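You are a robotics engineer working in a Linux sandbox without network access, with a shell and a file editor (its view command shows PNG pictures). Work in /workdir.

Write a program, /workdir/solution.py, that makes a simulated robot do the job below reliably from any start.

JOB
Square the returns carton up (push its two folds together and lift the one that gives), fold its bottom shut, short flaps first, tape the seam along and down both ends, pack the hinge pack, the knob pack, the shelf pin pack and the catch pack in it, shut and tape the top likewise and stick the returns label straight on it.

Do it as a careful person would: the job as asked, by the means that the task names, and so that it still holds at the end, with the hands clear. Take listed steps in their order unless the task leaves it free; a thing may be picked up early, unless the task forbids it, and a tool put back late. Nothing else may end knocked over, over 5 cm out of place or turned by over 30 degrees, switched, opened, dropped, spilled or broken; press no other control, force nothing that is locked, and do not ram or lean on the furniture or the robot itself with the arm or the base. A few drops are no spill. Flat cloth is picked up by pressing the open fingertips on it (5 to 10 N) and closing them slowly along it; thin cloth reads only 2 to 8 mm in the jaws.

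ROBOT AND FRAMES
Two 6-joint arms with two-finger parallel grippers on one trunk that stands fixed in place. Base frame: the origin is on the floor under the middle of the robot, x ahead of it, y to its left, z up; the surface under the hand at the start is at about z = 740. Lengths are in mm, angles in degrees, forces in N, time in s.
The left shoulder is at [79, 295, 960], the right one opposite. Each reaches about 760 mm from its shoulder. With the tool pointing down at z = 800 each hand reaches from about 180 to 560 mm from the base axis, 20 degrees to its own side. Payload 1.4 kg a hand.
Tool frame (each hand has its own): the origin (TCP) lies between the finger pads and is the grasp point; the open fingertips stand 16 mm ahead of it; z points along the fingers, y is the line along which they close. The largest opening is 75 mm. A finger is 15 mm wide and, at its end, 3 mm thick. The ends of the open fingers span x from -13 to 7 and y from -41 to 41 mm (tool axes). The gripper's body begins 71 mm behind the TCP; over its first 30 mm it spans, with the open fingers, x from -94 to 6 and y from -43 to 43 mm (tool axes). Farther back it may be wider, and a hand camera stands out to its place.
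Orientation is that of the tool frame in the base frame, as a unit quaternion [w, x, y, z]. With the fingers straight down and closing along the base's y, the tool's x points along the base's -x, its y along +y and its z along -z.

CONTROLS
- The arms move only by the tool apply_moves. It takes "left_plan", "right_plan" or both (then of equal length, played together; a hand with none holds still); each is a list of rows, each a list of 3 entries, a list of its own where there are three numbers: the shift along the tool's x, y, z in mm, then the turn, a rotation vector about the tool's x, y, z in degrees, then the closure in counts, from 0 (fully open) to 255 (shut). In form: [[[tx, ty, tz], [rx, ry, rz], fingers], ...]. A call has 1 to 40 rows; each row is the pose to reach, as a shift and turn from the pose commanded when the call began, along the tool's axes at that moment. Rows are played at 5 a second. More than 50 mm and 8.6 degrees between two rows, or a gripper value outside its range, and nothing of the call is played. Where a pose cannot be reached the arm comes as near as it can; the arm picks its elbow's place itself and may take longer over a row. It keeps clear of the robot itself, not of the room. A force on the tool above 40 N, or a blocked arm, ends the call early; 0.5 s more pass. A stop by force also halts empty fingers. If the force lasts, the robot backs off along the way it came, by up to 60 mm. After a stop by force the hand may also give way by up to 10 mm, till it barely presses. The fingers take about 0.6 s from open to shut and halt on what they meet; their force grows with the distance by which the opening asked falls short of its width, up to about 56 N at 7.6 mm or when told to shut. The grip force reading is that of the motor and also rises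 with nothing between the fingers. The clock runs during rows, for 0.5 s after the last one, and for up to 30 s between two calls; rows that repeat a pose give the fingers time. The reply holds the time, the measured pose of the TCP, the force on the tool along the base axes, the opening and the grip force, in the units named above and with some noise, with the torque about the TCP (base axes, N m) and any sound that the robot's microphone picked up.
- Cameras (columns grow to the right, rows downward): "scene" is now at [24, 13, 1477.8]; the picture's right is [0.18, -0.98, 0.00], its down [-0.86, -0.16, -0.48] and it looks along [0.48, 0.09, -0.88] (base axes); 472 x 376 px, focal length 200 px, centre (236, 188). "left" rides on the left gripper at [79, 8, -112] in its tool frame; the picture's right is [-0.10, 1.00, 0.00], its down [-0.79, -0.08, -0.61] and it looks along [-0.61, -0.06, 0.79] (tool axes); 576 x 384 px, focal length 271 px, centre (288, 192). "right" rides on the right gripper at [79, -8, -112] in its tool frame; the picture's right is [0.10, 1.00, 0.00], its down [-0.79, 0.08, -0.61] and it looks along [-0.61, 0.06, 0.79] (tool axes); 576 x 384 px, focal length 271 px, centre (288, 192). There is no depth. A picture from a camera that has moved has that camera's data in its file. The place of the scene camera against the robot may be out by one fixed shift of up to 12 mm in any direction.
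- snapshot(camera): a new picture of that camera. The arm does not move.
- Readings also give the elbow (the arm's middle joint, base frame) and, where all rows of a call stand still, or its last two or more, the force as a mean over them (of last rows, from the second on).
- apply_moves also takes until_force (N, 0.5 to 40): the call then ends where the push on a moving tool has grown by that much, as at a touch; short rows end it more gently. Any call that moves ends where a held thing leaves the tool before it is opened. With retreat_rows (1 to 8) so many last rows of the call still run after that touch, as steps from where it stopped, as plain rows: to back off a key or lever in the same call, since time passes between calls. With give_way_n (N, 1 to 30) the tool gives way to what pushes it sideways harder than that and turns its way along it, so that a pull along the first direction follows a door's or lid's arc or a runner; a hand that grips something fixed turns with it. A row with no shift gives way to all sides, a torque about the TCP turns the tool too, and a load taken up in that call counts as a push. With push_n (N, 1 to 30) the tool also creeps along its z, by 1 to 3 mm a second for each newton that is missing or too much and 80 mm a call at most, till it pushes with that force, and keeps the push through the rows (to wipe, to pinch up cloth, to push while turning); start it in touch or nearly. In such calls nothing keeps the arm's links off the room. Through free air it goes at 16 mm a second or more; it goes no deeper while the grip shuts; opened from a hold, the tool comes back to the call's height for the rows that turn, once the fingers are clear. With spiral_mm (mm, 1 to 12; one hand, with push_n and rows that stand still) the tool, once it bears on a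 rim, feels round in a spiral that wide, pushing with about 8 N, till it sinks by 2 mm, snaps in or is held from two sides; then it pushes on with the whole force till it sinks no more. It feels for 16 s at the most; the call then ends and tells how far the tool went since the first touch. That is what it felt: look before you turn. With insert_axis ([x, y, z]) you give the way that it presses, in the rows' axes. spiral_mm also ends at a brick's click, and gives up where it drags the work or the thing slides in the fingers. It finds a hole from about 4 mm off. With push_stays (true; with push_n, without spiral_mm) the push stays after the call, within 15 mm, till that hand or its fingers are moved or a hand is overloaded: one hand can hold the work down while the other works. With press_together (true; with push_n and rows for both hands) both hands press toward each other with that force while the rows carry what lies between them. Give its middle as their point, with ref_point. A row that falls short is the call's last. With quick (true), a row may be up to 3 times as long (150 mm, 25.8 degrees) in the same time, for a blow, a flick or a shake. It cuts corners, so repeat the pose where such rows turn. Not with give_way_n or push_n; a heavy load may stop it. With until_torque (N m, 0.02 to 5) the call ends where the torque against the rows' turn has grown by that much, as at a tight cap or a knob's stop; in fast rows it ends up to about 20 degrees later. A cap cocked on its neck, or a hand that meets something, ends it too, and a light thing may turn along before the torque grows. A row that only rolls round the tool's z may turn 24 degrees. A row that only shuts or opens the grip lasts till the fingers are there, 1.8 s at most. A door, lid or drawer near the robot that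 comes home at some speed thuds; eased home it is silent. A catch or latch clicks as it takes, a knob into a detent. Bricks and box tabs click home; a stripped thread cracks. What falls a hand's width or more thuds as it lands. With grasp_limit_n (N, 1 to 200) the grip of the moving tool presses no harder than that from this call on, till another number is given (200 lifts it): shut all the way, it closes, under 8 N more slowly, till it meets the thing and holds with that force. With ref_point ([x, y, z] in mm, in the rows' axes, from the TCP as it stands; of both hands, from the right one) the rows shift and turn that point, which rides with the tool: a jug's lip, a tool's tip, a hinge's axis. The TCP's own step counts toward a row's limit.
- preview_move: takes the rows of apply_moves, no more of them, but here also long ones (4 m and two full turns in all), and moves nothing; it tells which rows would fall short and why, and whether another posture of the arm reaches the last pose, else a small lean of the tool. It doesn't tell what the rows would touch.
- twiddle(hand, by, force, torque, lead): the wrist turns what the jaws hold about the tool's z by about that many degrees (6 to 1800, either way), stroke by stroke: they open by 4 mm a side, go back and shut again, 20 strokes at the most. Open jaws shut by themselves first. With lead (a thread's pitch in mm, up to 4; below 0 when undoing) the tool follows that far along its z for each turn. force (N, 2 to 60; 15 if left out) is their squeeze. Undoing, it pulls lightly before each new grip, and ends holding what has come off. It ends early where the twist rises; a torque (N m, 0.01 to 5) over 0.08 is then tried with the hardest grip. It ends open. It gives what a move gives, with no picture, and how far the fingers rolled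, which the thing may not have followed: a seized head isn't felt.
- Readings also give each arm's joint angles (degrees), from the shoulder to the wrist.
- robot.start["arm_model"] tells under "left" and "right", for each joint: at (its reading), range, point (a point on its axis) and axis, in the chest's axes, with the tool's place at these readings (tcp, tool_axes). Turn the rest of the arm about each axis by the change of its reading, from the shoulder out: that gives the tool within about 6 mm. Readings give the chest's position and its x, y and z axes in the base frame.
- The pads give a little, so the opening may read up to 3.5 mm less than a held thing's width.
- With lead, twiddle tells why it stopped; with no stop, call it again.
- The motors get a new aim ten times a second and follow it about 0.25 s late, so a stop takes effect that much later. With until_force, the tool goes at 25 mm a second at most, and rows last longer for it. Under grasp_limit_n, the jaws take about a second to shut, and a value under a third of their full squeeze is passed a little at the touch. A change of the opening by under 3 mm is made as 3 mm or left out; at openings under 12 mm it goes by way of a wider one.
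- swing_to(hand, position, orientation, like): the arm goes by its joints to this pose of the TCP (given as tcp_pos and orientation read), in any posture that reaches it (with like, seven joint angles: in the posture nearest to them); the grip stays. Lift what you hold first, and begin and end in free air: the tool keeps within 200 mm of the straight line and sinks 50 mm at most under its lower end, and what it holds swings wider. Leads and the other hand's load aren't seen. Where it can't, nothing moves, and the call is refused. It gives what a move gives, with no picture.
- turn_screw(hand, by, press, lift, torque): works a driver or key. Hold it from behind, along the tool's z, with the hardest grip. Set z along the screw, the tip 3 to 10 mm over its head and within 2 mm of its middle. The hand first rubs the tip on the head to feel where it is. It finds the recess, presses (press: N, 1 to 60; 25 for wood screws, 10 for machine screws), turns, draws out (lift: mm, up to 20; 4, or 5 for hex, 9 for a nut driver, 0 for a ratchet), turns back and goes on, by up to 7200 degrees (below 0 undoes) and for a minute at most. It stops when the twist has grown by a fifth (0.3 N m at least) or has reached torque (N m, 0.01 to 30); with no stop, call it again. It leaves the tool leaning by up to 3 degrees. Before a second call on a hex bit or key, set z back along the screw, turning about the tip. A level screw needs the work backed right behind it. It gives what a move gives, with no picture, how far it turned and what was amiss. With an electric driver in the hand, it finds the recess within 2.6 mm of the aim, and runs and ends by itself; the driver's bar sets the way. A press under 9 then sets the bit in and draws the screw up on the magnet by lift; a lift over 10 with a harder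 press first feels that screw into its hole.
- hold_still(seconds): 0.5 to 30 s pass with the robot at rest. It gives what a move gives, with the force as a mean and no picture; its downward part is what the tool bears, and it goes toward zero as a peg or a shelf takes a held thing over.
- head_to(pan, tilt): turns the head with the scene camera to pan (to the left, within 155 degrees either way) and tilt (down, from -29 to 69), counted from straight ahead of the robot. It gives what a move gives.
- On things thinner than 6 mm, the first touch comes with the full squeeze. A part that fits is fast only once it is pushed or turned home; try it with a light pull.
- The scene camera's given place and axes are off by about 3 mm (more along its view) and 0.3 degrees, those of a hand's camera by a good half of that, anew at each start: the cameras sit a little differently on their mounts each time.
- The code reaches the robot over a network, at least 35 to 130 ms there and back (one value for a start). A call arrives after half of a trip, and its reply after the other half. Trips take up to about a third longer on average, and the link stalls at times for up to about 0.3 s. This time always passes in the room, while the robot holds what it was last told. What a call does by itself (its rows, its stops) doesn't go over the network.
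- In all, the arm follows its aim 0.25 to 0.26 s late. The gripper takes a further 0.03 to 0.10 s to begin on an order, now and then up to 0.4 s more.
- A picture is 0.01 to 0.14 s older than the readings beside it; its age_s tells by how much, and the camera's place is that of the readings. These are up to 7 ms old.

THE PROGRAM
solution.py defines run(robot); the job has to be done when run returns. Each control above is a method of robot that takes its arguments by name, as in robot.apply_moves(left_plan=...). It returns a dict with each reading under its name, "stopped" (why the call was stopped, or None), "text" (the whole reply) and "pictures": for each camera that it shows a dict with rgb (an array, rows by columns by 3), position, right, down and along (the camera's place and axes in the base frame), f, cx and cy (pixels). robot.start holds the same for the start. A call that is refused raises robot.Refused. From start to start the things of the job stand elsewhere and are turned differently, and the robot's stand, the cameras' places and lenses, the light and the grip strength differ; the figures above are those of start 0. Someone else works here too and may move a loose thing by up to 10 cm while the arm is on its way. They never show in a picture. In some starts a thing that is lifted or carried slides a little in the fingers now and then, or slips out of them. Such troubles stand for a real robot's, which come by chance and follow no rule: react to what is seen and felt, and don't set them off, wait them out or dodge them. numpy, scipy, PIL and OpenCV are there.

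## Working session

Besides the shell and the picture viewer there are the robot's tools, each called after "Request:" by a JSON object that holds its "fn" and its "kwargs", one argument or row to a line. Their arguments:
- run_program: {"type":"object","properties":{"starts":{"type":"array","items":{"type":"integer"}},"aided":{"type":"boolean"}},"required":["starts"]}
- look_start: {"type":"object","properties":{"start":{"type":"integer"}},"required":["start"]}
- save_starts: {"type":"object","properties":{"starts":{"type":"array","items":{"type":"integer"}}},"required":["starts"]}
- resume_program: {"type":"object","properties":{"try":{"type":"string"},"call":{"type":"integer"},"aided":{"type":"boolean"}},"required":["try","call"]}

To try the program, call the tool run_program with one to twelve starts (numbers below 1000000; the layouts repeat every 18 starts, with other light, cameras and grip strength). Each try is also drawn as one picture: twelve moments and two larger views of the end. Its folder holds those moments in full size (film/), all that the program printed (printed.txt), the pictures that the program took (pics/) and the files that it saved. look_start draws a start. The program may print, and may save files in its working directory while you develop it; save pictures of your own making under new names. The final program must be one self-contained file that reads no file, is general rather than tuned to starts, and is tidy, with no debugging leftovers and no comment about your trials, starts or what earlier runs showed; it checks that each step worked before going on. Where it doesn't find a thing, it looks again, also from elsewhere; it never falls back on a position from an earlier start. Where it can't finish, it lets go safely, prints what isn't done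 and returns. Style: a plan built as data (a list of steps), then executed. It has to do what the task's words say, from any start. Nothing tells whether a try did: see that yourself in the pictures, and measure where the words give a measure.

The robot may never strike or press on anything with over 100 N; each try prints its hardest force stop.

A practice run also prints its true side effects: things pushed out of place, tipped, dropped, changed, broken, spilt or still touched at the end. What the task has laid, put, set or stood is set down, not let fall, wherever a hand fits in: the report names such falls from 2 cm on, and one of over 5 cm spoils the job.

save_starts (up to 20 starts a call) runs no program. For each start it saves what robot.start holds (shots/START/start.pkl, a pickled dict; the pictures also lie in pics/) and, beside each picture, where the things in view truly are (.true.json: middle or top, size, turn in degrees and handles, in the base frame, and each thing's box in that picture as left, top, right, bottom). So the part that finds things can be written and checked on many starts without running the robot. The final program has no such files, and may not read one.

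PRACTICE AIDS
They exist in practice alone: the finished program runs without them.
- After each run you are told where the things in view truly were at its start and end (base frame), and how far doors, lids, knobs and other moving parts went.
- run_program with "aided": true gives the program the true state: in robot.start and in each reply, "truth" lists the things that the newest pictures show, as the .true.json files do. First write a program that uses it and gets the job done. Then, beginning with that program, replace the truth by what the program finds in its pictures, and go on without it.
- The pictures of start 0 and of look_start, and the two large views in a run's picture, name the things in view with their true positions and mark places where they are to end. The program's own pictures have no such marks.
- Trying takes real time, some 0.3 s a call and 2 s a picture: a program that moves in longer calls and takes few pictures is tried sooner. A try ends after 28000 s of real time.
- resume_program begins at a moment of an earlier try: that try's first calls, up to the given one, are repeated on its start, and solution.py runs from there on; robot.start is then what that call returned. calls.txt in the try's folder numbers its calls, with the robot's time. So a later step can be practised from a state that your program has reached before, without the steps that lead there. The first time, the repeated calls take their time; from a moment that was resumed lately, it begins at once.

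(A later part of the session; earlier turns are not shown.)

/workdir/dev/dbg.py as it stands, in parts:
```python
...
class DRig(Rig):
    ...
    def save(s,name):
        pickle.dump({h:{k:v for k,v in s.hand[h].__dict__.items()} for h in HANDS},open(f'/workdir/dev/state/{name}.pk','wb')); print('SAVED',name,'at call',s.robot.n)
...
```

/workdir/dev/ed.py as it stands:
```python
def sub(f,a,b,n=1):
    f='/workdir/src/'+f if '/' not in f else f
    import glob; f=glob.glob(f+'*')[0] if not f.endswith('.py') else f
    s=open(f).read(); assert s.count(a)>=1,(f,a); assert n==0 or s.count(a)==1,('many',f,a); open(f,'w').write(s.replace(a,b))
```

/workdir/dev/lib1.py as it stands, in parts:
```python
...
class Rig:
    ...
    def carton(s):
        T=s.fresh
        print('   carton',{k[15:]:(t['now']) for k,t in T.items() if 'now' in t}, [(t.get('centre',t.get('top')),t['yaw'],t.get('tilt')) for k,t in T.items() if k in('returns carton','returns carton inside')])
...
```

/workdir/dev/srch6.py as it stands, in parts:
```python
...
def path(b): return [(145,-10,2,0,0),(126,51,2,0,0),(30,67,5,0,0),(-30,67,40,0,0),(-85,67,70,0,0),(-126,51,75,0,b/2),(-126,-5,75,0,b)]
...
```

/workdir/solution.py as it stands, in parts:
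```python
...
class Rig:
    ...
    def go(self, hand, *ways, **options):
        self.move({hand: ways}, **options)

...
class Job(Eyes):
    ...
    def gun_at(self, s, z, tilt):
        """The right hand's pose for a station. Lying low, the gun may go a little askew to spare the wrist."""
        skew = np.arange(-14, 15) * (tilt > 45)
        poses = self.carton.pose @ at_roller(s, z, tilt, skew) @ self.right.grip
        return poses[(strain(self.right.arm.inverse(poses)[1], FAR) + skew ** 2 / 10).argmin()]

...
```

```bash
cd /workdir; python3 - <<'E'
import sys; sys.path.insert(0,'dev')
from ed import sub
sub('i', """        carton.taped = True
        self.go(hand, self.gun_at(-175, 100, 30)""", """        carton.taped, carton.guesses = True, []
        self.go(hand, self.gun_at(-175, 100, 30)""")
E
./build; diff solution.py bak/solution_143.py; python3 -c "import solution" && cp solution.py bak/solution_144.py; python3 -c "print([(n,n%18) for n in (2017,3511,4733,6182,7950,12345,20481,31416,54321,77777)])"
```

```text
2588 lines
2366c2366
<         carton.taped, carton.guesses = True, []
---
>         carton.taped = True
[(2017, 1), (3511, 1), (4733, 17), (6182, 8), (7950, 12), (12345, 15), (20481, 15), (31416, 6), (54321, 15), (77777, 17)]
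```

Request:
{"fn": "run_program", "kwargs": {
  "starts": [2017,3513,4733,6182,7950]
}}

```text
start 2017: the program ran to its end; ended at 1242 s after 696 calls; force stops 0; side effects: none; picture: runs/144_start2017/film.png
truly, at the start (base frame, mm): returns carton middle [297.0, -224.0, 742.0], turned -53.0 degrees; hinge pack middle [470.0, 201.0, 760.0], turned -104.0 degrees; returns carton inside top [259.0, -252.0, 823.0], turned -53.0 degrees; knob pack middle [254.0, 265.0, 759.0], turned -139.0 degrees; shelf pin pack middle [241.0, 73.0, 755.0], turned -28.0 degrees; catch pack middle [359.0, 131.0, 757.0], turned 85.0 degrees; returns label middle [464.0, 65.0, 815.0], turned -94.0 degrees; label feeder middle [490.0, 63.0, 777.0], turned -94.0 degrees; returns carton left top flap middle [351.0, -146.0, 748.0], turned to 0.0 degrees (shut 90.0, open 0.0); returns carton left wall middle [279.0, -200.0, 748.0], turned to 2.0 degrees (shut 90.0, open 0.0); returns carton front top flap middle [372.0, -168.0, 742.0], turned to 0.0 degrees (shut 90.0, open 0.0); returns carton left bottom flap middle [207.0, -254.0, 748.0], turned to 0.0 degrees (shut 90.0, open 0.0); returns carton front bottom flap middle [222.0, -280.0, 742.0], turned to 0.0 degrees (shut 90.0, open 0.0); returns carton back top flap middle [468.0, -296.0, 751.0], turned to 0.0 degrees (shut 90.0, open 0.0); returns carton back wall middle [392.0, -353.0, 751.0], turned to 178.0 degrees (shut 90.0, open 0.0); returns carton back bottom flap middle [317.0, -409.0, 751.0], turned to 0.0 degrees (shut 90.0, open 0.0)
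truly, at the end (base frame, mm): returns carton middle [511.0, -181.0, 795.0], turned -84.0 degrees; returns label middle [390.0, -195.0, 850.0], turned -175.0 degrees
truly, parts that move: returns carton left top flap turns from 90 (shut) to 0 (open) degrees: 0 at the start, -0.9 to 135.7 on the way, 90 at the end; returns carton left wall turns from 90 (shut) to 0 (open) degrees: 2 at the start, 2 to 135 on the way, 89.7 at the end; returns carton front top flap turns from 90 (shut) to 0 (open) degrees: 0 at the start, -11.1 to 90.3 on the way, 90.2 at the end; returns carton left bottom flap turns from 90 (shut) to 0 (open) degrees: 0 at the start, -2.5 to 152.7 on the way, 89.8 at the end; returns carton front bottom flap turns from 90 (shut) to 0 (open) degrees: 0 at the start, -11.1 to 90.3 on the way, 90 at the end; returns carton back top flap turns from 90 (shut) to 0 (open) degrees: 0 at the start, -0.3 to 90.3 on the way, 90.3 at the end; returns carton back wall turns from 90 (shut) to 0 (open) degrees: 178 at the start, 45 to 178 on the way, 90.3 at the end; returns carton back bottom flap turns from 90 (shut) to 0 (open) degrees: 0 at the start, -20.4 to 90.3 on the way, 90 at the end
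tape the bottom: a move was cut short: stopped in row 6 (right hand): the held thing left the tool; the commanded pose is now the measured one
The job is done.

start 3513: the program ran to its end; ended at 1310 s after 726 calls; force stops 0; side effects: none; picture: runs/144_start3513/film.png
truly, at the start (base frame, mm): returns carton middle [341.0, -226.0, 742.0], turned -96.0 degrees; hinge pack middle [286.0, -1.0, 760.0], turned -114.0 degrees; returns carton inside top [294.0, -221.0, 823.0], turned -96.0 degrees; knob pack middle [285.0, 108.0, 759.0], turned -19.0 degrees; shelf pin pack middle [421.0, -38.0, 755.0], turned 47.0 degrees; catch pack middle [370.0, 232.0, 757.0], turned 30.0 degrees; returns label middle [526.0, 141.0, 815.0], turned -126.0 degrees; returns carton left wall middle [344.0, -196.0, 748.0], turned to 2.0 degrees (shut 90.0, open 0.0); returns carton left bottom flap middle [255.0, -187.0, 748.0], turned to 0.0 degrees (shut 90.0, open 0.0); returns carton left top flap middle [434.0, -205.0, 748.0], turned to 0.0 degrees (shut 90.0, open 0.0); returns carton front bottom flap middle [248.0, -217.0, 742.0], turned to 0.0 degrees (shut 90.0, open 0.0); returns carton front top flap middle [434.0, -236.0, 742.0], turned to 0.0 degrees (shut 90.0, open 0.0); returns carton back wall middle [325.0, -385.0, 751.0], turned to 178.0 degrees (shut 90.0, open 0.0); returns carton back bottom flap middle [232.0, -376.0, 751.0], turned to 0.0 degrees (shut 90.0, open 0.0); returns carton back top flap middle [418.0, -395.0, 751.0], turned to 0.0 degrees (shut 90.0, open 0.0); carton leaflet middle [633.0, -207.0, 873.0], turned -91.0 degrees
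truly, at the end (base frame, mm): returns carton middle [474.0, -162.0, 795.0], turned -90.0 degrees; returns label middle [348.0, -162.0, 850.0], turned 179.0 degrees
truly, parts that move: returns carton left wall turns from 90 (shut) to 0 (open) degrees: 2 at the start, 2 to 135 on the way, 89.8 at the end; returns carton left bottom flap turns from 90 (shut) to 0 (open) degrees: 0 at the start, -2.5 to 133.7 on the way, 89.8 at the end; returns carton left top flap turns from 90 (shut) to 0 (open) degrees: 0 at the start, -0.6 to 135.7 on the way, 89.9 at the end; returns carton front bottom flap turns from 90 (shut) to 0 (open) degrees: 0 at the start, -13 to 90.3 on the way, 90.1 at the end; returns carton front top flap turns from 90 (shut) to 0 (open) degrees: 0 at the start, -12.7 to 90.3 on the way, 90.2 at the end; returns carton back wall turns from 90 (shut) to 0 (open) degrees: 178 at the start, 45 to 178 on the way, 90.2 at the end; returns carton back bottom flap turns from 90 (shut) to 0 (open) degrees: 0 at the start, -20.9 to 90.3 on the way, 90.1 at the end; returns carton back top flap turns from 90 (shut) to 0 (open) degrees: 0 at the start, -0.5 to 90.3 on the way, 90.2 at the end
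lay the tape gun ready: a move was cut short: stopped in row 7 (right hand): the held thing left the tool; the commanded pose is now the measured one
pack the shelf pin pack: the shelf pin pack has moved
The job is done.

start 4733: the program ran to its end; ended at 1190 s after 678 calls; force stops 0; side effects: none; picture: runs/144_start4733/film.png
truly, at the start (base frame, mm): returns carton middle [382.0, -141.0, 742.0], turned -71.0 degrees; hinge pack middle [343.0, 158.0, 760.0], turned -8.0 degrees; returns carton inside top [338.0, -157.0, 823.0], turned -71.0 degrees; knob pack middle [276.0, 292.0, 759.0], turned 48.0 degrees; shelf pin pack middle [328.0, 34.0, 755.0], turned -152.0 degrees; catch pack middle [548.0, 212.0, 757.0], turned -28.0 degrees; returns label middle [488.0, 95.0, 815.0], turned -88.0 degrees; returns carton left bottom flap middle [287.0, -142.0, 748.0], turned to 0.0 degrees (shut 90.0, open 0.0); returns carton left wall middle [372.0, -113.0, 748.0], turned to 2.0 degrees (shut 90.0, open 0.0); returns carton front bottom flap middle [293.0, -172.0, 742.0], turned to 0.0 degrees (shut 90.0, open 0.0); returns carton left top flap middle [457.0, -83.0, 748.0], turned to 0.0 degrees (shut 90.0, open 0.0); returns carton front top flap middle [471.0, -110.0, 742.0], turned to 0.0 degrees (shut 90.0, open 0.0); returns carton back bottom flap middle [346.0, -323.0, 751.0], turned to 0.0 degrees (shut 90.0, open 0.0); returns carton back wall middle [434.0, -292.0, 751.0], turned to 178.0 degrees (shut 90.0, open 0.0); label feeder middle [514.0, 96.0, 777.0], turned -88.0 degrees; returns carton back top flap middle [523.0, -261.0, 751.0], turned to 0.0 degrees (shut 90.0, open 0.0)
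truly, at the end (base frame, mm): returns carton middle [515.0, -162.0, 795.0], turned -84.0 degrees; returns label middle [391.0, -176.0, 850.0], turned -173.0 degrees
truly, parts that move: returns carton left bottom flap turns from 90 (shut) to 0 (open) degrees: 0 at the start, 0 to 148.1 on the way, 89.8 at the end; returns carton left wall turns from 90 (shut) to 0 (open) degrees: 2 at the start, 2 to 135 on the way, 89.9 at the end; returns carton front bottom flap turns from 90 (shut) to 0 (open) degrees: 0 at the start, -7.8 to 90.3 on the way, 90 at the end; returns carton left top flap turns from 90 (shut) to 0 (open) degrees: 0 at the start, 0 to 135.7 on the way, 90 at the end; returns carton front top flap turns from 90 (shut) to 0 (open) degrees: 0 at the start, -17.6 to 90.3 on the way, 90.2 at the end; returns carton back bottom flap turns from 90 (shut) to 0 (open) degrees: 0 at the start, -20.7 to 90.3 on the way, 90 at the end; returns carton back wall turns from 90 (shut) to 0 (open) degrees: 178 at the start, 45 to 178 on the way, 90.1 at the end; returns carton back top flap turns from 90 (shut) to 0 (open) degrees: 0 at the start, 0 to 90.3 on the way, 90.2 at the end
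The job is done.

start 6182: the program ran to its end; ended at 1257 s after 693 calls; force stops 0; side effects: none; picture: runs/144_start6182/film.png
truly, at the start (base frame, mm): hinge pack middle [352.0, 155.0, 760.0], turned -86.0 degrees; returns carton inside top [453.0, -15.0, 823.0], turned -104.0 degrees; knob pack middle [311.0, 335.0, 759.0], turned 44.0 degrees; shelf pin pack middle [476.0, 232.0, 755.0], turned -54.0 degrees; catch pack middle [451.0, 329.0, 757.0], turned -164.0 degrees; returns label middle [612.0, 173.0, 815.0], turned -81.0 degrees; returns carton back bottom flap middle [370.0, -159.0, 751.0], turned to 0.0 degrees (shut 90.0, open 0.0); returns carton front bottom flap middle [408.0, -4.0, 742.0], turned to 0.0 degrees (shut 90.0, open 0.0); returns carton left bottom flap middle [419.0, 24.0, 748.0], turned to 0.0 degrees (shut 90.0, open 0.0); returns carton back wall middle [461.0, -182.0, 751.0], turned to 178.0 degrees (shut 90.0, open 0.0); returns carton left wall middle [506.0, 3.0, 748.0], turned to 2.0 degrees (shut 90.0, open 0.0); returns carton back top flap middle [552.0, -204.0, 751.0], turned to 0.0 degrees (shut 90.0, open 0.0); returns carton front top flap middle [590.0, -49.0, 742.0], turned to 0.0 degrees (shut 90.0, open 0.0); returns carton left top flap middle [593.0, -18.0, 748.0], turned to 0.0 degrees (shut 90.0, open 0.0); label feeder middle [638.0, 177.0, 777.0], turned -81.0 degrees; red tape gun middle [482.0, -421.0, 769.0], turned 19.0 degrees
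truly, at the end (base frame, mm): returns carton middle [535.0, -151.0, 795.0], turned -83.0 degrees; returns label middle [413.0, -165.0, 850.0], turned -173.0 degrees
truly, parts that move: returns carton back bottom flap turns from 90 (shut) to 0 (open) degrees: 0 at the start, -16 to 90.3 on the way, 90 at the end; returns carton front bottom flap turns from 90 (shut) to 0 (open) degrees: 0 at the start, -5.6 to 90.3 on the way, 90 at the end; returns carton left bottom flap turns from 90 (shut) to 0 (open) degrees: 0 at the start, 0 to 144.8 on the way, 89.8 at the end; returns carton back wall turns from 90 (shut) to 0 (open) degrees: 178 at the start, 45 to 178 on the way, 90.2 at the end; returns carton left wall turns from 90 (shut) to 0 (open) degrees: 2 at the start, 2 to 135 on the way, 89.8 at the end; returns carton back top flap turns from 90 (shut) to 0 (open) degrees: 0 at the start, -0.1 to 90.3 on the way, 90.3 at the end; returns carton front top flap turns from 90 (shut) to 0 (open) degrees: 0 at the start, -16.8 to 90.3 on the way, 90.2 at the end; returns carton left top flap turns from 90 (shut) to 0 (open) degrees: 0 at the start, -0.4 to 135.7 on the way, 90 at the end
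pack the hinge pack: the hinge pack has moved
The job is done.

start 7950: the program ran to its end; ended at 1366 s after 758 calls; force stops 0; side effects: none; picture: runs/144_start7950/film.png
truly, at the start (base frame, mm): returns carton middle [418.0, -41.0, 742.0], turned -81.0 degrees; hinge pack middle [383.0, 351.0, 760.0], turned -163.0 degrees; returns carton inside top [371.0, -48.0, 823.0], turned -81.0 degrees; knob pack middle [267.0, 240.0, 759.0], turned -113.0 degrees; shelf pin pack middle [353.0, 136.0, 755.0], turned 154.0 degrees; catch pack middle [382.0, 228.0, 757.0], turned 12.0 degrees; returns label middle [532.0, 263.0, 815.0], turned -113.0 degrees; returns carton left bottom flap middle [324.0, -24.0, 748.0], turned to 0.0 degrees (shut 90.0, open 0.0); returns carton front bottom flap middle [325.0, -55.0, 742.0], turned to 0.0 degrees (shut 90.0, open 0.0); returns carton left wall middle [413.0, -11.0, 748.0], turned to 2.0 degrees (shut 90.0, open 0.0); returns carton back bottom flap middle [349.0, -213.0, 751.0], turned to 0.0 degrees (shut 90.0, open 0.0); returns carton back wall middle [442.0, -199.0, 751.0], turned to 178.0 degrees (shut 90.0, open 0.0); returns carton left top flap middle [502.0, 3.0, 748.0], turned to 0.0 degrees (shut 90.0, open 0.0); returns carton front top flap middle [510.0, -26.0, 742.0], turned to 0.0 degrees (shut 90.0, open 0.0); returns carton back top flap middle [535.0, -184.0, 751.0], turned to 0.0 degrees (shut 90.0, open 0.0); red tape gun middle [399.0, -406.0, 769.0], turned 31.0 degrees
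truly, at the end (base frame, mm): returns carton middle [532.0, -163.0, 795.0], turned -87.0 degrees; returns label middle [407.0, -166.0, 850.0], turned -177.0 degrees
truly, parts that move: returns carton left bottom flap turns from 90 (shut) to 0 (open) degrees: 0 at the start, -1 to 152.3 on the way, 89.8 at the end; returns carton front bottom flap turns from 90 (shut) to 0 (open) degrees: 0 at the start, -6.6 to 90.3 on the way, 90 at the end; returns carton left wall turns from 90 (shut) to 0 (open) degrees: 2 at the start, 2 to 135 on the way, 90 at the end; returns carton back bottom flap turns from 90 (shut) to 0 (open) degrees: 0 at the start, -19 to 90.3 on the way, 90 at the end; returns carton back wall turns from 90 (shut) to 0 (open) degrees: 178 at the start, 45 to 178 on the way, 90 at the end; returns carton left top flap turns from 90 (shut) to 0 (open) degrees: 0 at the start, -1.3 to 135.7 on the way, 90 at the end; returns carton front top flap turns from 90 (shut) to 0 (open) degrees: 0 at the start, -16.4 to 90.3 on the way, 90.2 at the end; returns carton back top flap turns from 90 (shut) to 0 (open) degrees: 0 at the start, -0.4 to 90.3 on the way, 90.3 at the end
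tape the top: the tape gun has slipped
The job is done.
```

Request:
{"fn": "run_program", "kwargs": {
  "starts": [12352,20480,31417,54319,77765]
}}

```text
start 12352: the program ran to its end; ended at 1272 s after 729 calls; force stops 0; side effects: none; picture: runs/145_start12352/film.png
truly, at the start (base frame, mm): returns carton middle [526.0, -109.0, 742.0], turned -93.0 degrees; hinge pack middle [397.0, 83.0, 760.0], turned 61.0 degrees; returns carton inside top [478.0, -107.0, 823.0], turned -93.0 degrees; knob pack middle [472.0, 331.0, 759.0], turned -10.0 degrees; shelf pin pack middle [349.0, 289.0, 755.0], turned 90.0 degrees; catch pack middle [453.0, 193.0, 757.0], turned -103.0 degrees; returns label middle [582.0, 180.0, 815.0], turned -66.0 degrees; label feeder middle [606.0, 191.0, 777.0], turned -66.0 degrees; returns carton left bottom flap middle [437.0, -74.0, 748.0], turned to 0.0 degrees (shut 90.0, open 0.0); returns carton front bottom flap middle [432.0, -104.0, 742.0], turned to 0.0 degrees (shut 90.0, open 0.0); returns carton back bottom flap middle [423.0, -264.0, 751.0], turned to 0.0 degrees (shut 90.0, open 0.0); returns carton left wall middle [527.0, -79.0, 748.0], turned to 2.0 degrees (shut 90.0, open 0.0); returns carton back wall middle [517.0, -269.0, 751.0], turned to 178.0 degrees (shut 90.0, open 0.0); returns carton left top flap middle [617.0, -84.0, 748.0], turned to 0.0 degrees (shut 90.0, open 0.0)
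truly, at the end (base frame, mm): returns carton middle [533.0, -141.0, 795.0], turned -87.0 degrees; returns label middle [409.0, -148.0, 850.0], turned -177.0 degrees
truly, parts that move: returns carton left bottom flap turns from 90 (shut) to 0 (open) degrees: 0 at the start, 0 to 142 on the way, 89.8 at the end; returns carton front bottom flap turns from 90 (shut) to 0 (open) degrees: 0 at the start, -3.5 to 90.3 on the way, 90 at the end; returns carton back bottom flap turns from 90 (shut) to 0 (open) degrees: 0 at the start, -11.2 to 90.3 on the way, 90 at the end; returns carton left wall turns from 90 (shut) to 0 (open) degrees: 2 at the start, 2 to 135 on the way, 89.6 at the end; returns carton back wall turns from 90 (shut) to 0 (open) degrees: 178 at the start, 45 to 178 on the way, 90.4 at the end; returns carton left top flap turns from 90 (shut) to 0 (open) degrees: 0 at the start, -0.4 to 135.6 on the way, 90 at the end; returns carton front top flap turns from 90 (shut) to 0 (open) degrees: 0 at the start, -13.9 to 90.3 on the way, 90.2 at the end; returns carton back top flap turns from 90 (shut) to 0 (open) degrees: 0 at the start, 0 to 90.3 on the way, 90.3 at the end
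pack the knob pack: the knob pack has moved
pack the knob pack: the knob pack has moved
The job is done.

start 20480: the program ran to its end; ended at 1255 s after 704 calls; force stops 0; side effects: none; picture: runs/145_start20480/film.png
truly, at the start (base frame, mm): returns carton middle [373.0, -15.0, 742.0], turned -86.0 degrees; hinge pack middle [339.0, 206.0, 760.0], turned -103.0 degrees; returns carton inside top [326.0, -18.0, 823.0], turned -86.0 degrees; knob pack middle [315.0, 393.0, 759.0], turned 15.0 degrees; shelf pin pack middle [447.0, 179.0, 755.0], turned -89.0 degrees; catch pack middle [496.0, 285.0, 757.0], turned -33.0 degrees; returns label middle [565.0, 155.0, 815.0], turned -82.0 degrees; returns carton front bottom flap middle [279.0, -21.0, 742.0], turned to 0.0 degrees (shut 90.0, open 0.0); returns carton left bottom flap middle [281.0, 9.0, 748.0], turned to 0.0 degrees (shut 90.0, open 0.0); returns carton back bottom flap middle [290.0, -181.0, 751.0], turned to 0.0 degrees (shut 90.0, open 0.0); returns carton left wall middle [371.0, 15.0, 748.0], turned to 2.0 degrees (shut 90.0, open 0.0); returns carton back wall middle [384.0, -175.0, 751.0], turned to 178.0 degrees (shut 90.0, open 0.0); returns carton left top flap middle [461.0, 21.0, 748.0], turned to 0.0 degrees (shut 90.0, open 0.0); returns carton front top flap middle [467.0, -9.0, 742.0], turned to 0.0 degrees (shut 90.0, open 0.0); returns carton back top flap middle [477.0, -168.0, 751.0], turned to 0.0 degrees (shut 90.0, open 0.0); label feeder middle [591.0, 159.0, 777.0], turned -82.0 degrees
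truly, at the end (base frame, mm): returns carton middle [532.0, -164.0, 795.0], turned -88.0 degrees; returns label middle [409.0, -164.0, 850.0], turned -178.0 degrees
truly, parts that move: returns carton front bottom flap turns from 90 (shut) to 0 (open) degrees: 0 at the start, -5.8 to 90.3 on the way, 90 at the end; returns carton left bottom flap turns from 90 (shut) to 0 (open) degrees: 0 at the start, -1.2 to 152.4 on the way, 89.8 at the end; returns carton back bottom flap turns from 90 (shut) to 0 (open) degrees: 0 at the start, -15.1 to 90.3 on the way, 90 at the end; returns carton left wall turns from 90 (shut) to 0 (open) degrees: 2 at the start, 2 to 135 on the way, 89.9 at the end; returns carton back wall turns from 90 (shut) to 0 (open) degrees: 178 at the start, 45 to 178 on the way, 90.1 at the end; returns carton left top flap turns from 90 (shut) to 0 (open) degrees: 0 at the start, -0.2 to 135.7 on the way, 90 at the end; returns carton front top flap turns from 90 (shut) to 0 (open) degrees: 0 at the start, -16.9 to 90.3 on the way, 90.2 at the end; returns carton back top flap turns from 90 (shut) to 0 (open) degrees: 0 at the start, 0 to 90.3 on the way, 90.2 at the end
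The job is done.

start 31417: the program ran to its end; ended at 1328 s after 735 calls; force stops 0; side effects: none; picture: runs/145_start31417/film.png
truly, at the start (base frame, mm): returns carton middle [357.0, -193.0, 742.0], turned -95.0 degrees; hinge pack middle [256.0, 36.0, 760.0], turned 85.0 degrees; returns carton inside top [310.0, -189.0, 823.0], turned -95.0 degrees; knob pack middle [262.0, 186.0, 759.0], turned -84.0 degrees; shelf pin pack middle [434.0, 249.0, 755.0], turned 84.0 degrees; catch pack middle [383.0, 123.0, 757.0], turned -157.0 degrees; returns label middle [527.0, 82.0, 815.0], turned -116.0 degrees; returns carton left bottom flap middle [269.0, -155.0, 748.0], turned to 0.0 degrees (shut 90.0, open 0.0); returns carton left wall middle [359.0, -163.0, 748.0], turned to 2.0 degrees (shut 90.0, open 0.0); returns carton front bottom flap middle [263.0, -185.0, 742.0], turned to 0.0 degrees (shut 90.0, open 0.0); returns carton left top flap middle [449.0, -170.0, 748.0], turned to 0.0 degrees (shut 90.0, open 0.0); returns carton front top flap middle [450.0, -200.0, 742.0], turned to 0.0 degrees (shut 90.0, open 0.0); returns carton back bottom flap middle [250.0, -344.0, 751.0], turned to 0.0 degrees (shut 90.0, open 0.0); returns carton back wall middle [344.0, -352.0, 751.0], turned to 178.0 degrees (shut 90.0, open 0.0); returns carton back top flap middle [437.0, -360.0, 751.0], turned to 0.0 degrees (shut 90.0, open 0.0); label feeder middle [551.0, 70.0, 777.0], turned -116.0 degrees
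truly, at the end (base frame, mm): returns carton middle [515.0, -156.0, 795.0], turned -85.0 degrees; returns label middle [392.0, -169.0, 850.0], turned -175.0 degrees
truly, parts that move: returns carton left bottom flap turns from 90 (shut) to 0 (open) degrees: 0 at the start, -0.3 to 143.4 on the way, 89.7 at the end; returns carton left wall turns from 90 (shut) to 0 (open) degrees: 2 at the start, 2 to 135 on the way, 89.6 at the end; returns carton front bottom flap turns from 90 (shut) to 0 (open) degrees: 0 at the start, -7.3 to 90.3 on the way, 90 at the end; returns carton left top flap turns from 90 (shut) to 0 (open) degrees: 0 at the start, -11.2 to 135.7 on the way, 90 at the end; returns carton front top flap turns from 90 (shut) to 0 (open) degrees: 0 at the start, -11.3 to 90.3 on the way, 90.2 at the end; returns carton back bottom flap turns from 90 (shut) to 0 (open) degrees: 0 at the start, -16.1 to 90.3 on the way, 90 at the end; returns carton back wall turns from 90 (shut) to 0 (open) degrees: 178 at the start, 45 to 178 on the way, 90.4 at the end; returns carton back top flap turns from 90 (shut) to 0 (open) degrees: 0 at the start, -2.2 to 90.3 on the way, 90.3 at the end
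tape the top: the tape gun is stuck
The job is done.

start 54319: the program ran to its end; ended at 1369 s after 777 calls; force stops 0; side effects: none; picture: runs/145_start54319/film.png
truly, at the start (base frame, mm): returns carton middle [327.0, -31.0, 742.0], turned -2.0 degrees; hinge pack middle [272.0, 242.0, 760.0], turned -152.0 degrees; returns carton inside top [325.0, -78.0, 823.0], turned -2.0 degrees; knob pack middle [445.0, 404.0, 759.0], turned -2.0 degrees; shelf pin pack middle [399.0, 165.0, 755.0], turned -36.0 degrees; catch pack middle [264.0, 356.0, 757.0], turned 121.0 degrees; returns label middle [530.0, 177.0, 815.0], turned -79.0 degrees; returns carton left wall middle [297.0, -30.0, 748.0], turned to 2.0 degrees (shut 90.0, open 0.0); returns carton left top flap middle [299.0, 60.0, 748.0], turned to 0.0 degrees (shut 90.0, open 0.0); returns carton front top flap middle [330.0, 63.0, 742.0], turned to 0.0 degrees (shut 90.0, open 0.0); returns carton left bottom flap middle [294.0, -120.0, 748.0], turned to 0.0 degrees (shut 90.0, open 0.0); returns carton front bottom flap middle [324.0, -125.0, 742.0], turned to 0.0 degrees (shut 90.0, open 0.0); returns carton back wall middle [486.0, -36.0, 751.0], turned to 178.0 degrees (shut 90.0, open 0.0); returns carton back top flap middle [489.0, 58.0, 751.0], turned to 0.0 degrees (shut 90.0, open 0.0); returns carton back bottom flap middle [483.0, -130.0, 751.0], turned to 0.0 degrees (shut 90.0, open 0.0); returns carton right top flap middle [519.0, 53.0, 745.0], turned to -0.0 degrees (shut 90.0, open 0.0)
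truly, at the end (base frame, mm): returns carton middle [521.0, -141.0, 795.0], turned -84.0 degrees; returns label middle [398.0, -153.0, 850.0], turned -174.0 degrees
truly, parts that move: returns carton left wall turns from 90 (shut) to 0 (open) degrees: 2 at the start, 2 to 135 on the way, 89.9 at the end; returns carton left top flap turns from 90 (shut) to 0 (open) degrees: 0 at the start, -0.3 to 135.2 on the way, 90 at the end; returns carton front top flap turns from 90 (shut) to 0 (open) degrees: 0 at the start, -12.5 to 90.3 on the way, 90.2 at the end; returns carton left bottom flap turns from 90 (shut) to 0 (open) degrees: 0 at the start, 0 to 142.5 on the way, 89.8 at the end; returns carton front bottom flap turns from 90 (shut) to 0 (open) degrees: 0 at the start, -6.4 to 90.3 on the way, 90.1 at the end; returns carton back wall turns from 90 (shut) to 0 (open) degrees: 178 at the start, 45 to 178 on the way, 90.1 at the end; returns carton back top flap turns from 90 (shut) to 0 (open) degrees: 0 at the start, -2.1 to 90.3 on the way, 90.3 at the end; returns carton back bottom flap turns from 90 (shut) to 0 (open) degrees: 0 at the start, -16.3 to 90.3 on the way, 90 at the end
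tape the top: a move was cut short: stopped in row 20 (right hand): the held thing left the tool; the commanded pose is now the measured one
tape the top: a move was cut short: stopped in row 8 (right hand): the held thing left the tool; the commanded pose is now the measured one
The job is done.

start 77765: the program ran to its end; ended at 1201 s after 670 calls; force stops 0; side effects: none; picture: runs/145_start77765/film.png
truly, at the start (base frame, mm): returns carton middle [393.0, -97.0, 742.0], turned -90.0 degrees; hinge pack middle [292.0, 218.0, 760.0], turned 31.0 degrees; returns carton inside top [346.0, -97.0, 823.0], turned -90.0 degrees; knob pack middle [344.0, 339.0, 759.0], turned 170.0 degrees; shelf pin pack middle [500.0, 291.0, 755.0], turned 85.0 degrees; catch pack middle [422.0, 123.0, 757.0], turned 173.0 degrees; returns label middle [558.0, 144.0, 815.0], turned -94.0 degrees; returns carton left bottom flap middle [304.0, -67.0, 748.0], turned to 0.0 degrees (shut 90.0, open 0.0); returns carton front bottom flap middle [300.0, -97.0, 742.0], turned to 0.0 degrees (shut 90.0, open 0.0); returns carton left wall middle [394.0, -67.0, 748.0], turned to 2.0 degrees (shut 90.0, open 0.0); returns carton back bottom flap middle [299.0, -257.0, 751.0], turned to 0.0 degrees (shut 90.0, open 0.0); returns carton back wall middle [393.0, -257.0, 751.0], turned to 178.0 degrees (shut 90.0, open 0.0); returns carton left top flap middle [483.0, -67.0, 748.0], turned to 0.0 degrees (shut 90.0, open 0.0); returns carton front top flap middle [487.0, -97.0, 742.0], turned to 0.0 degrees (shut 90.0, open 0.0); label feeder middle [583.0, 142.0, 777.0], turned -94.0 degrees; returns carton back top flap middle [487.0, -257.0, 751.0],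 turned to 0.0 degrees (shut 90.0, open 0.0)
truly, at the end (base frame, mm): returns carton middle [522.0, -139.0, 795.0], turned -84.0 degrees; returns label middle [399.0, -154.0, 850.0], turned -174.0 degrees
truly, parts that move: returns carton left bottom flap turns from 90 (shut) to 0 (open) degrees: 0 at the start, 0 to 143.3 on the way, 89.7 at the end; returns carton front bottom flap turns from 90 (shut) to 0 (open) degrees: 0 at the start, -8.1 to 90.3 on the way, 90 at the end; returns carton left wall turns from 90 (shut) to 0 (open) degrees: 2 at the start, 2 to 135 on the way, 89.7 at the end; returns carton back bottom flap turns from 90 (shut) to 0 (open) degrees: 0 at the start, -20 to 90.3 on the way, 90 at the end; returns carton back wall turns from 90 (shut) to 0 (open) degrees: 178 at the start, 45 to 178 on the way, 90.3 at the end; returns carton left top flap turns from 90 (shut) to 0 (open) degrees: 0 at the start, -0.6 to 135.7 on the way, 90 at the end; returns carton front top flap turns from 90 (shut) to 0 (open) degrees: 0 at the start, -17.5 to 90.3 on the way, 90.2 at the end; returns carton back top flap turns from 90 (shut) to 0 (open) degrees: 0 at the start, 0 to 90.3 on the way, 90.3 at the end
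The job is done.
```

```bash
cd /workdir; cmp solution.py bak/solution_144.py && echo same; python3 - <<'E'
from PIL import Image,ImageDraw
import glob
fs=sorted(glob.glob('runs/14[45]_*/film.png'))
out=Image.new('RGB',(4*400,3*260))
for k,f in enumerate(fs):
    out.paste(Image.open(f).crop((150,650,550,910)),(400*(k%4),260*(k//4))); ImageDraw.Draw(out).text((400*(k%4)+3,260*(k//4)+3),f.split('/')[1],fill='yellow')
out.save('/tmp/b.png')
E
./vp 144 145; cp /tmp/a.png /tmp/c.png; ./vf 144; cp /tmp/a.png /tmp/d.png; ./vf 145
```

```text
same
```

View /tmp/b.png

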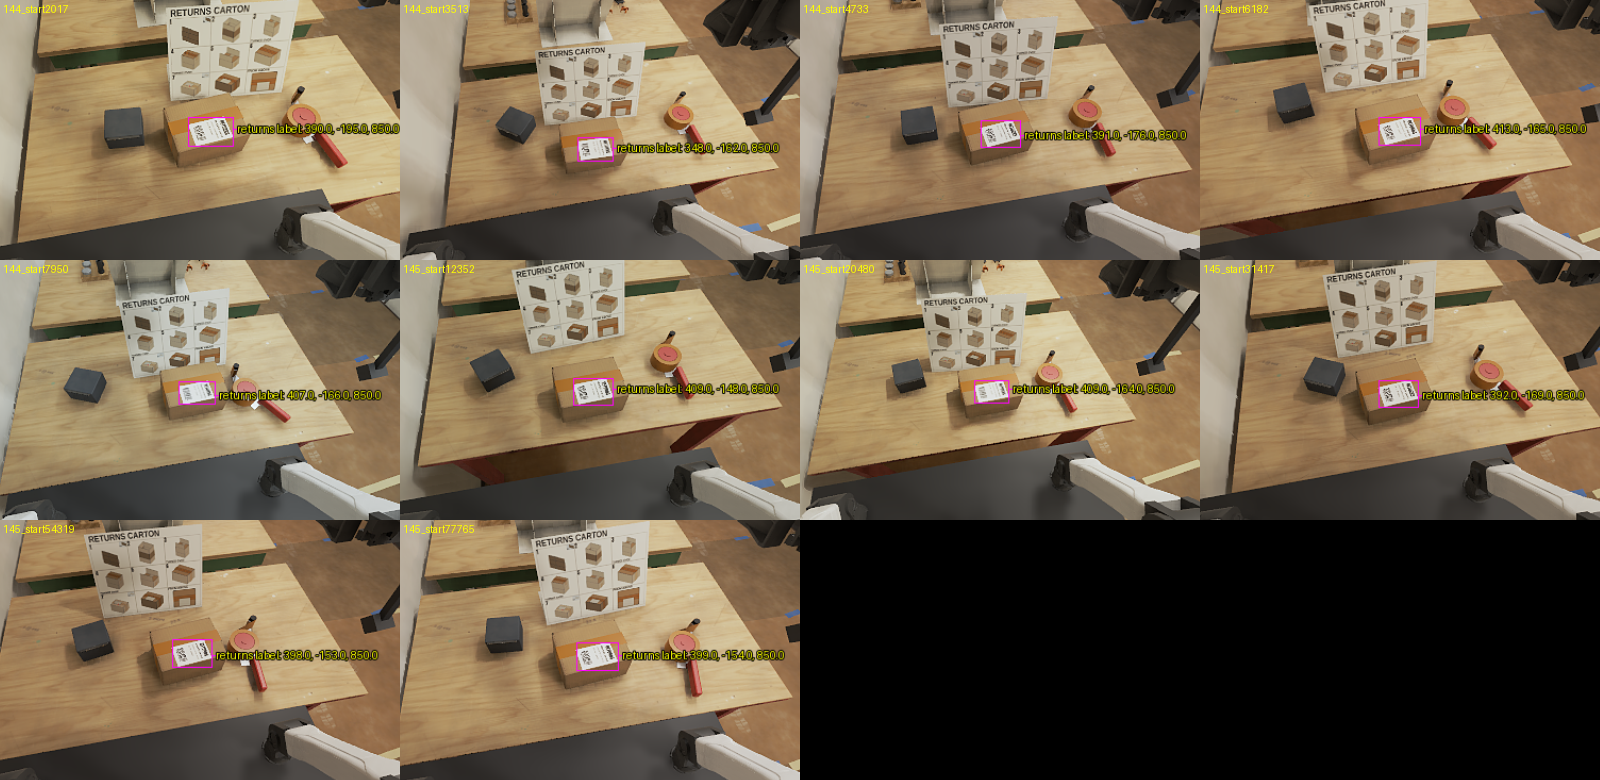

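View /tmp/c.png

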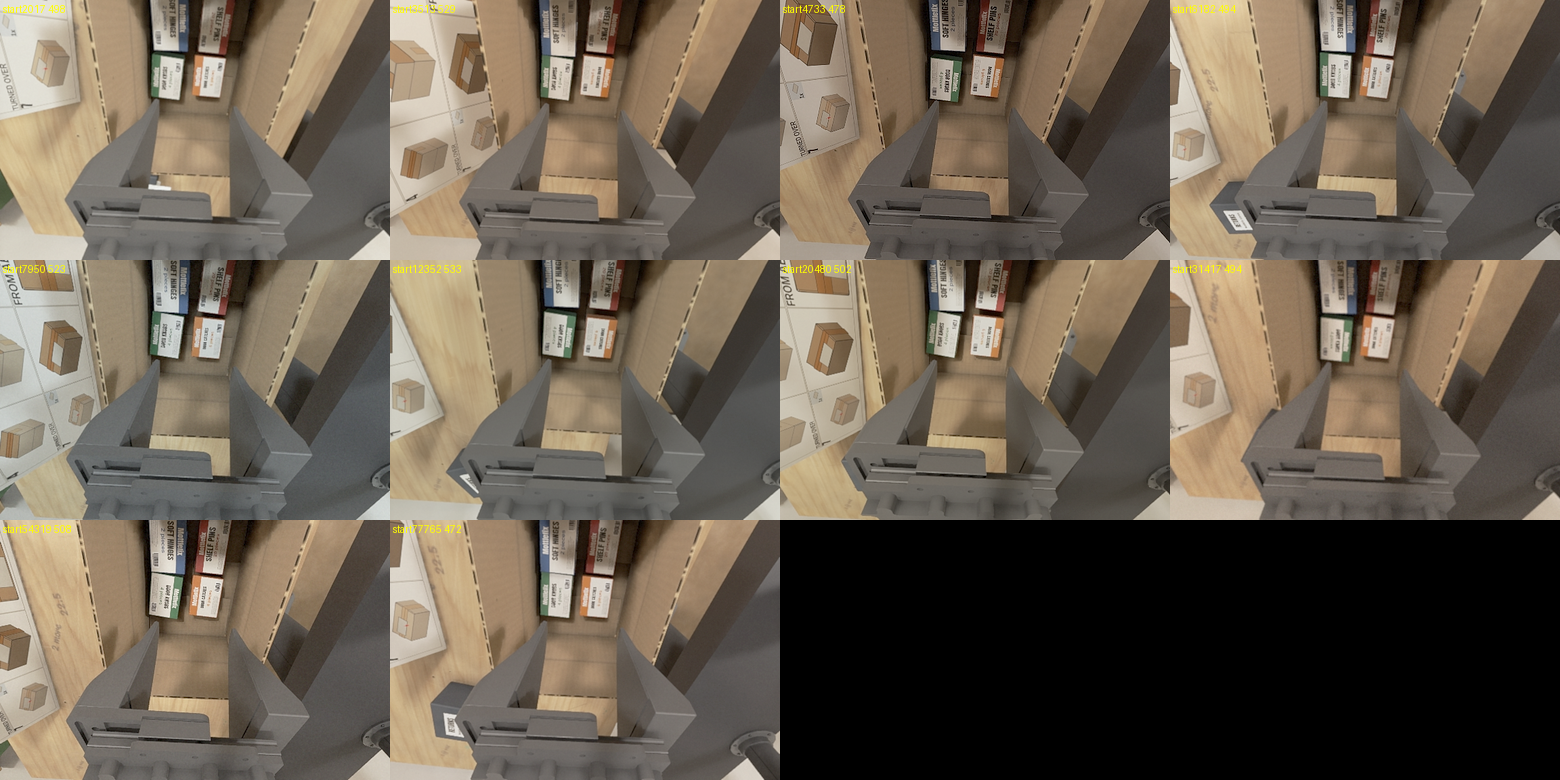

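View /tmp/d.png

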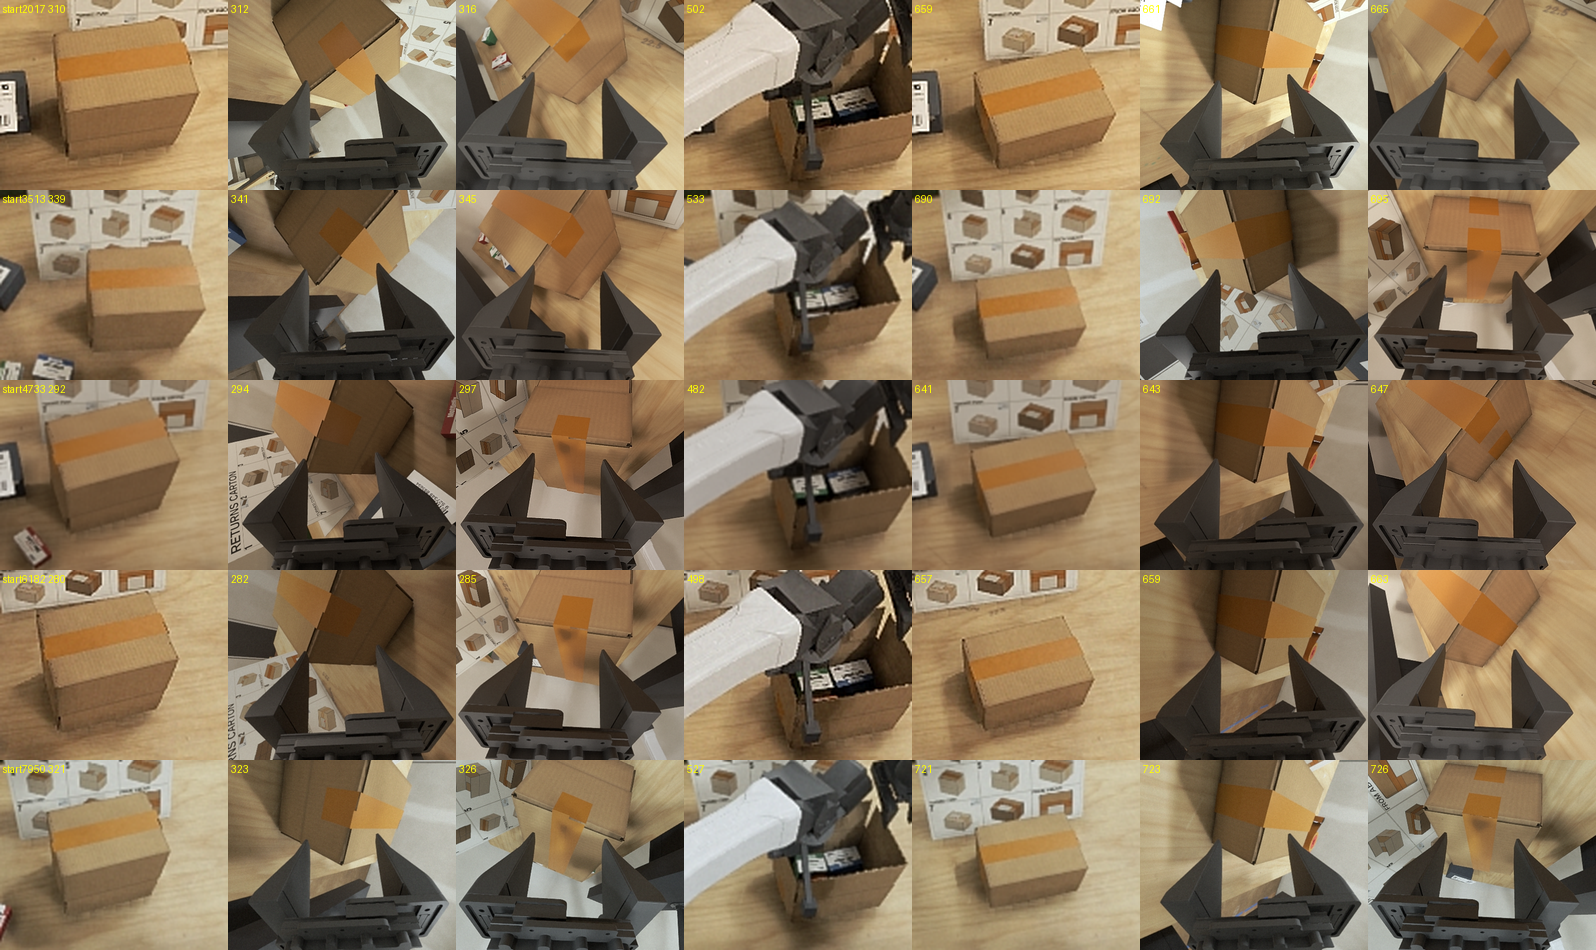

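View /tmp/a.png

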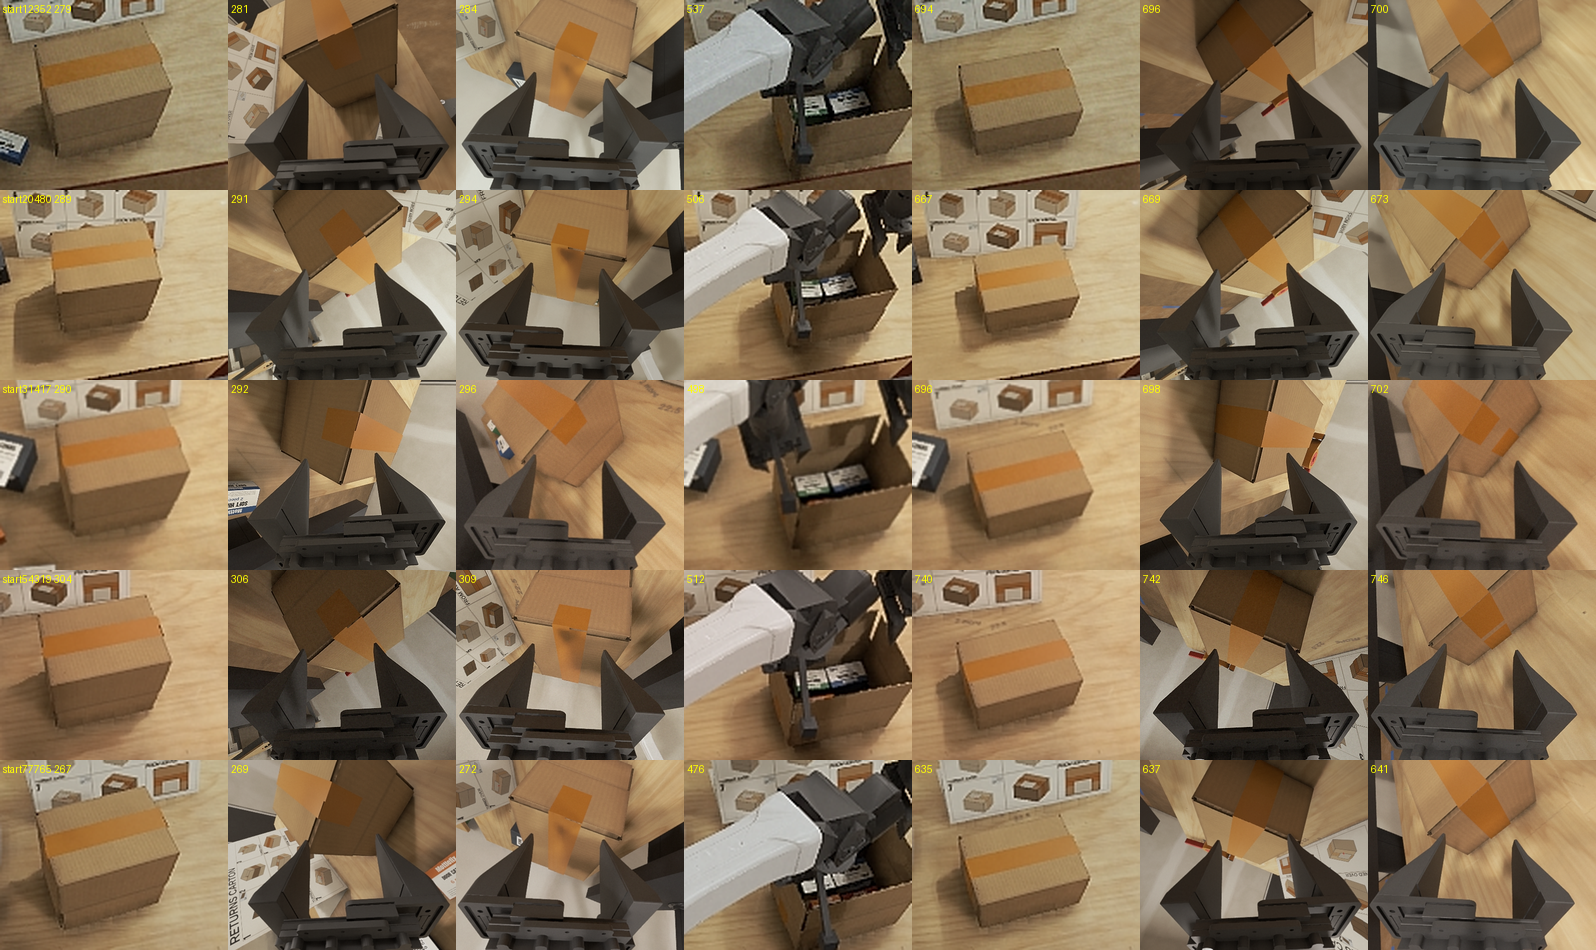

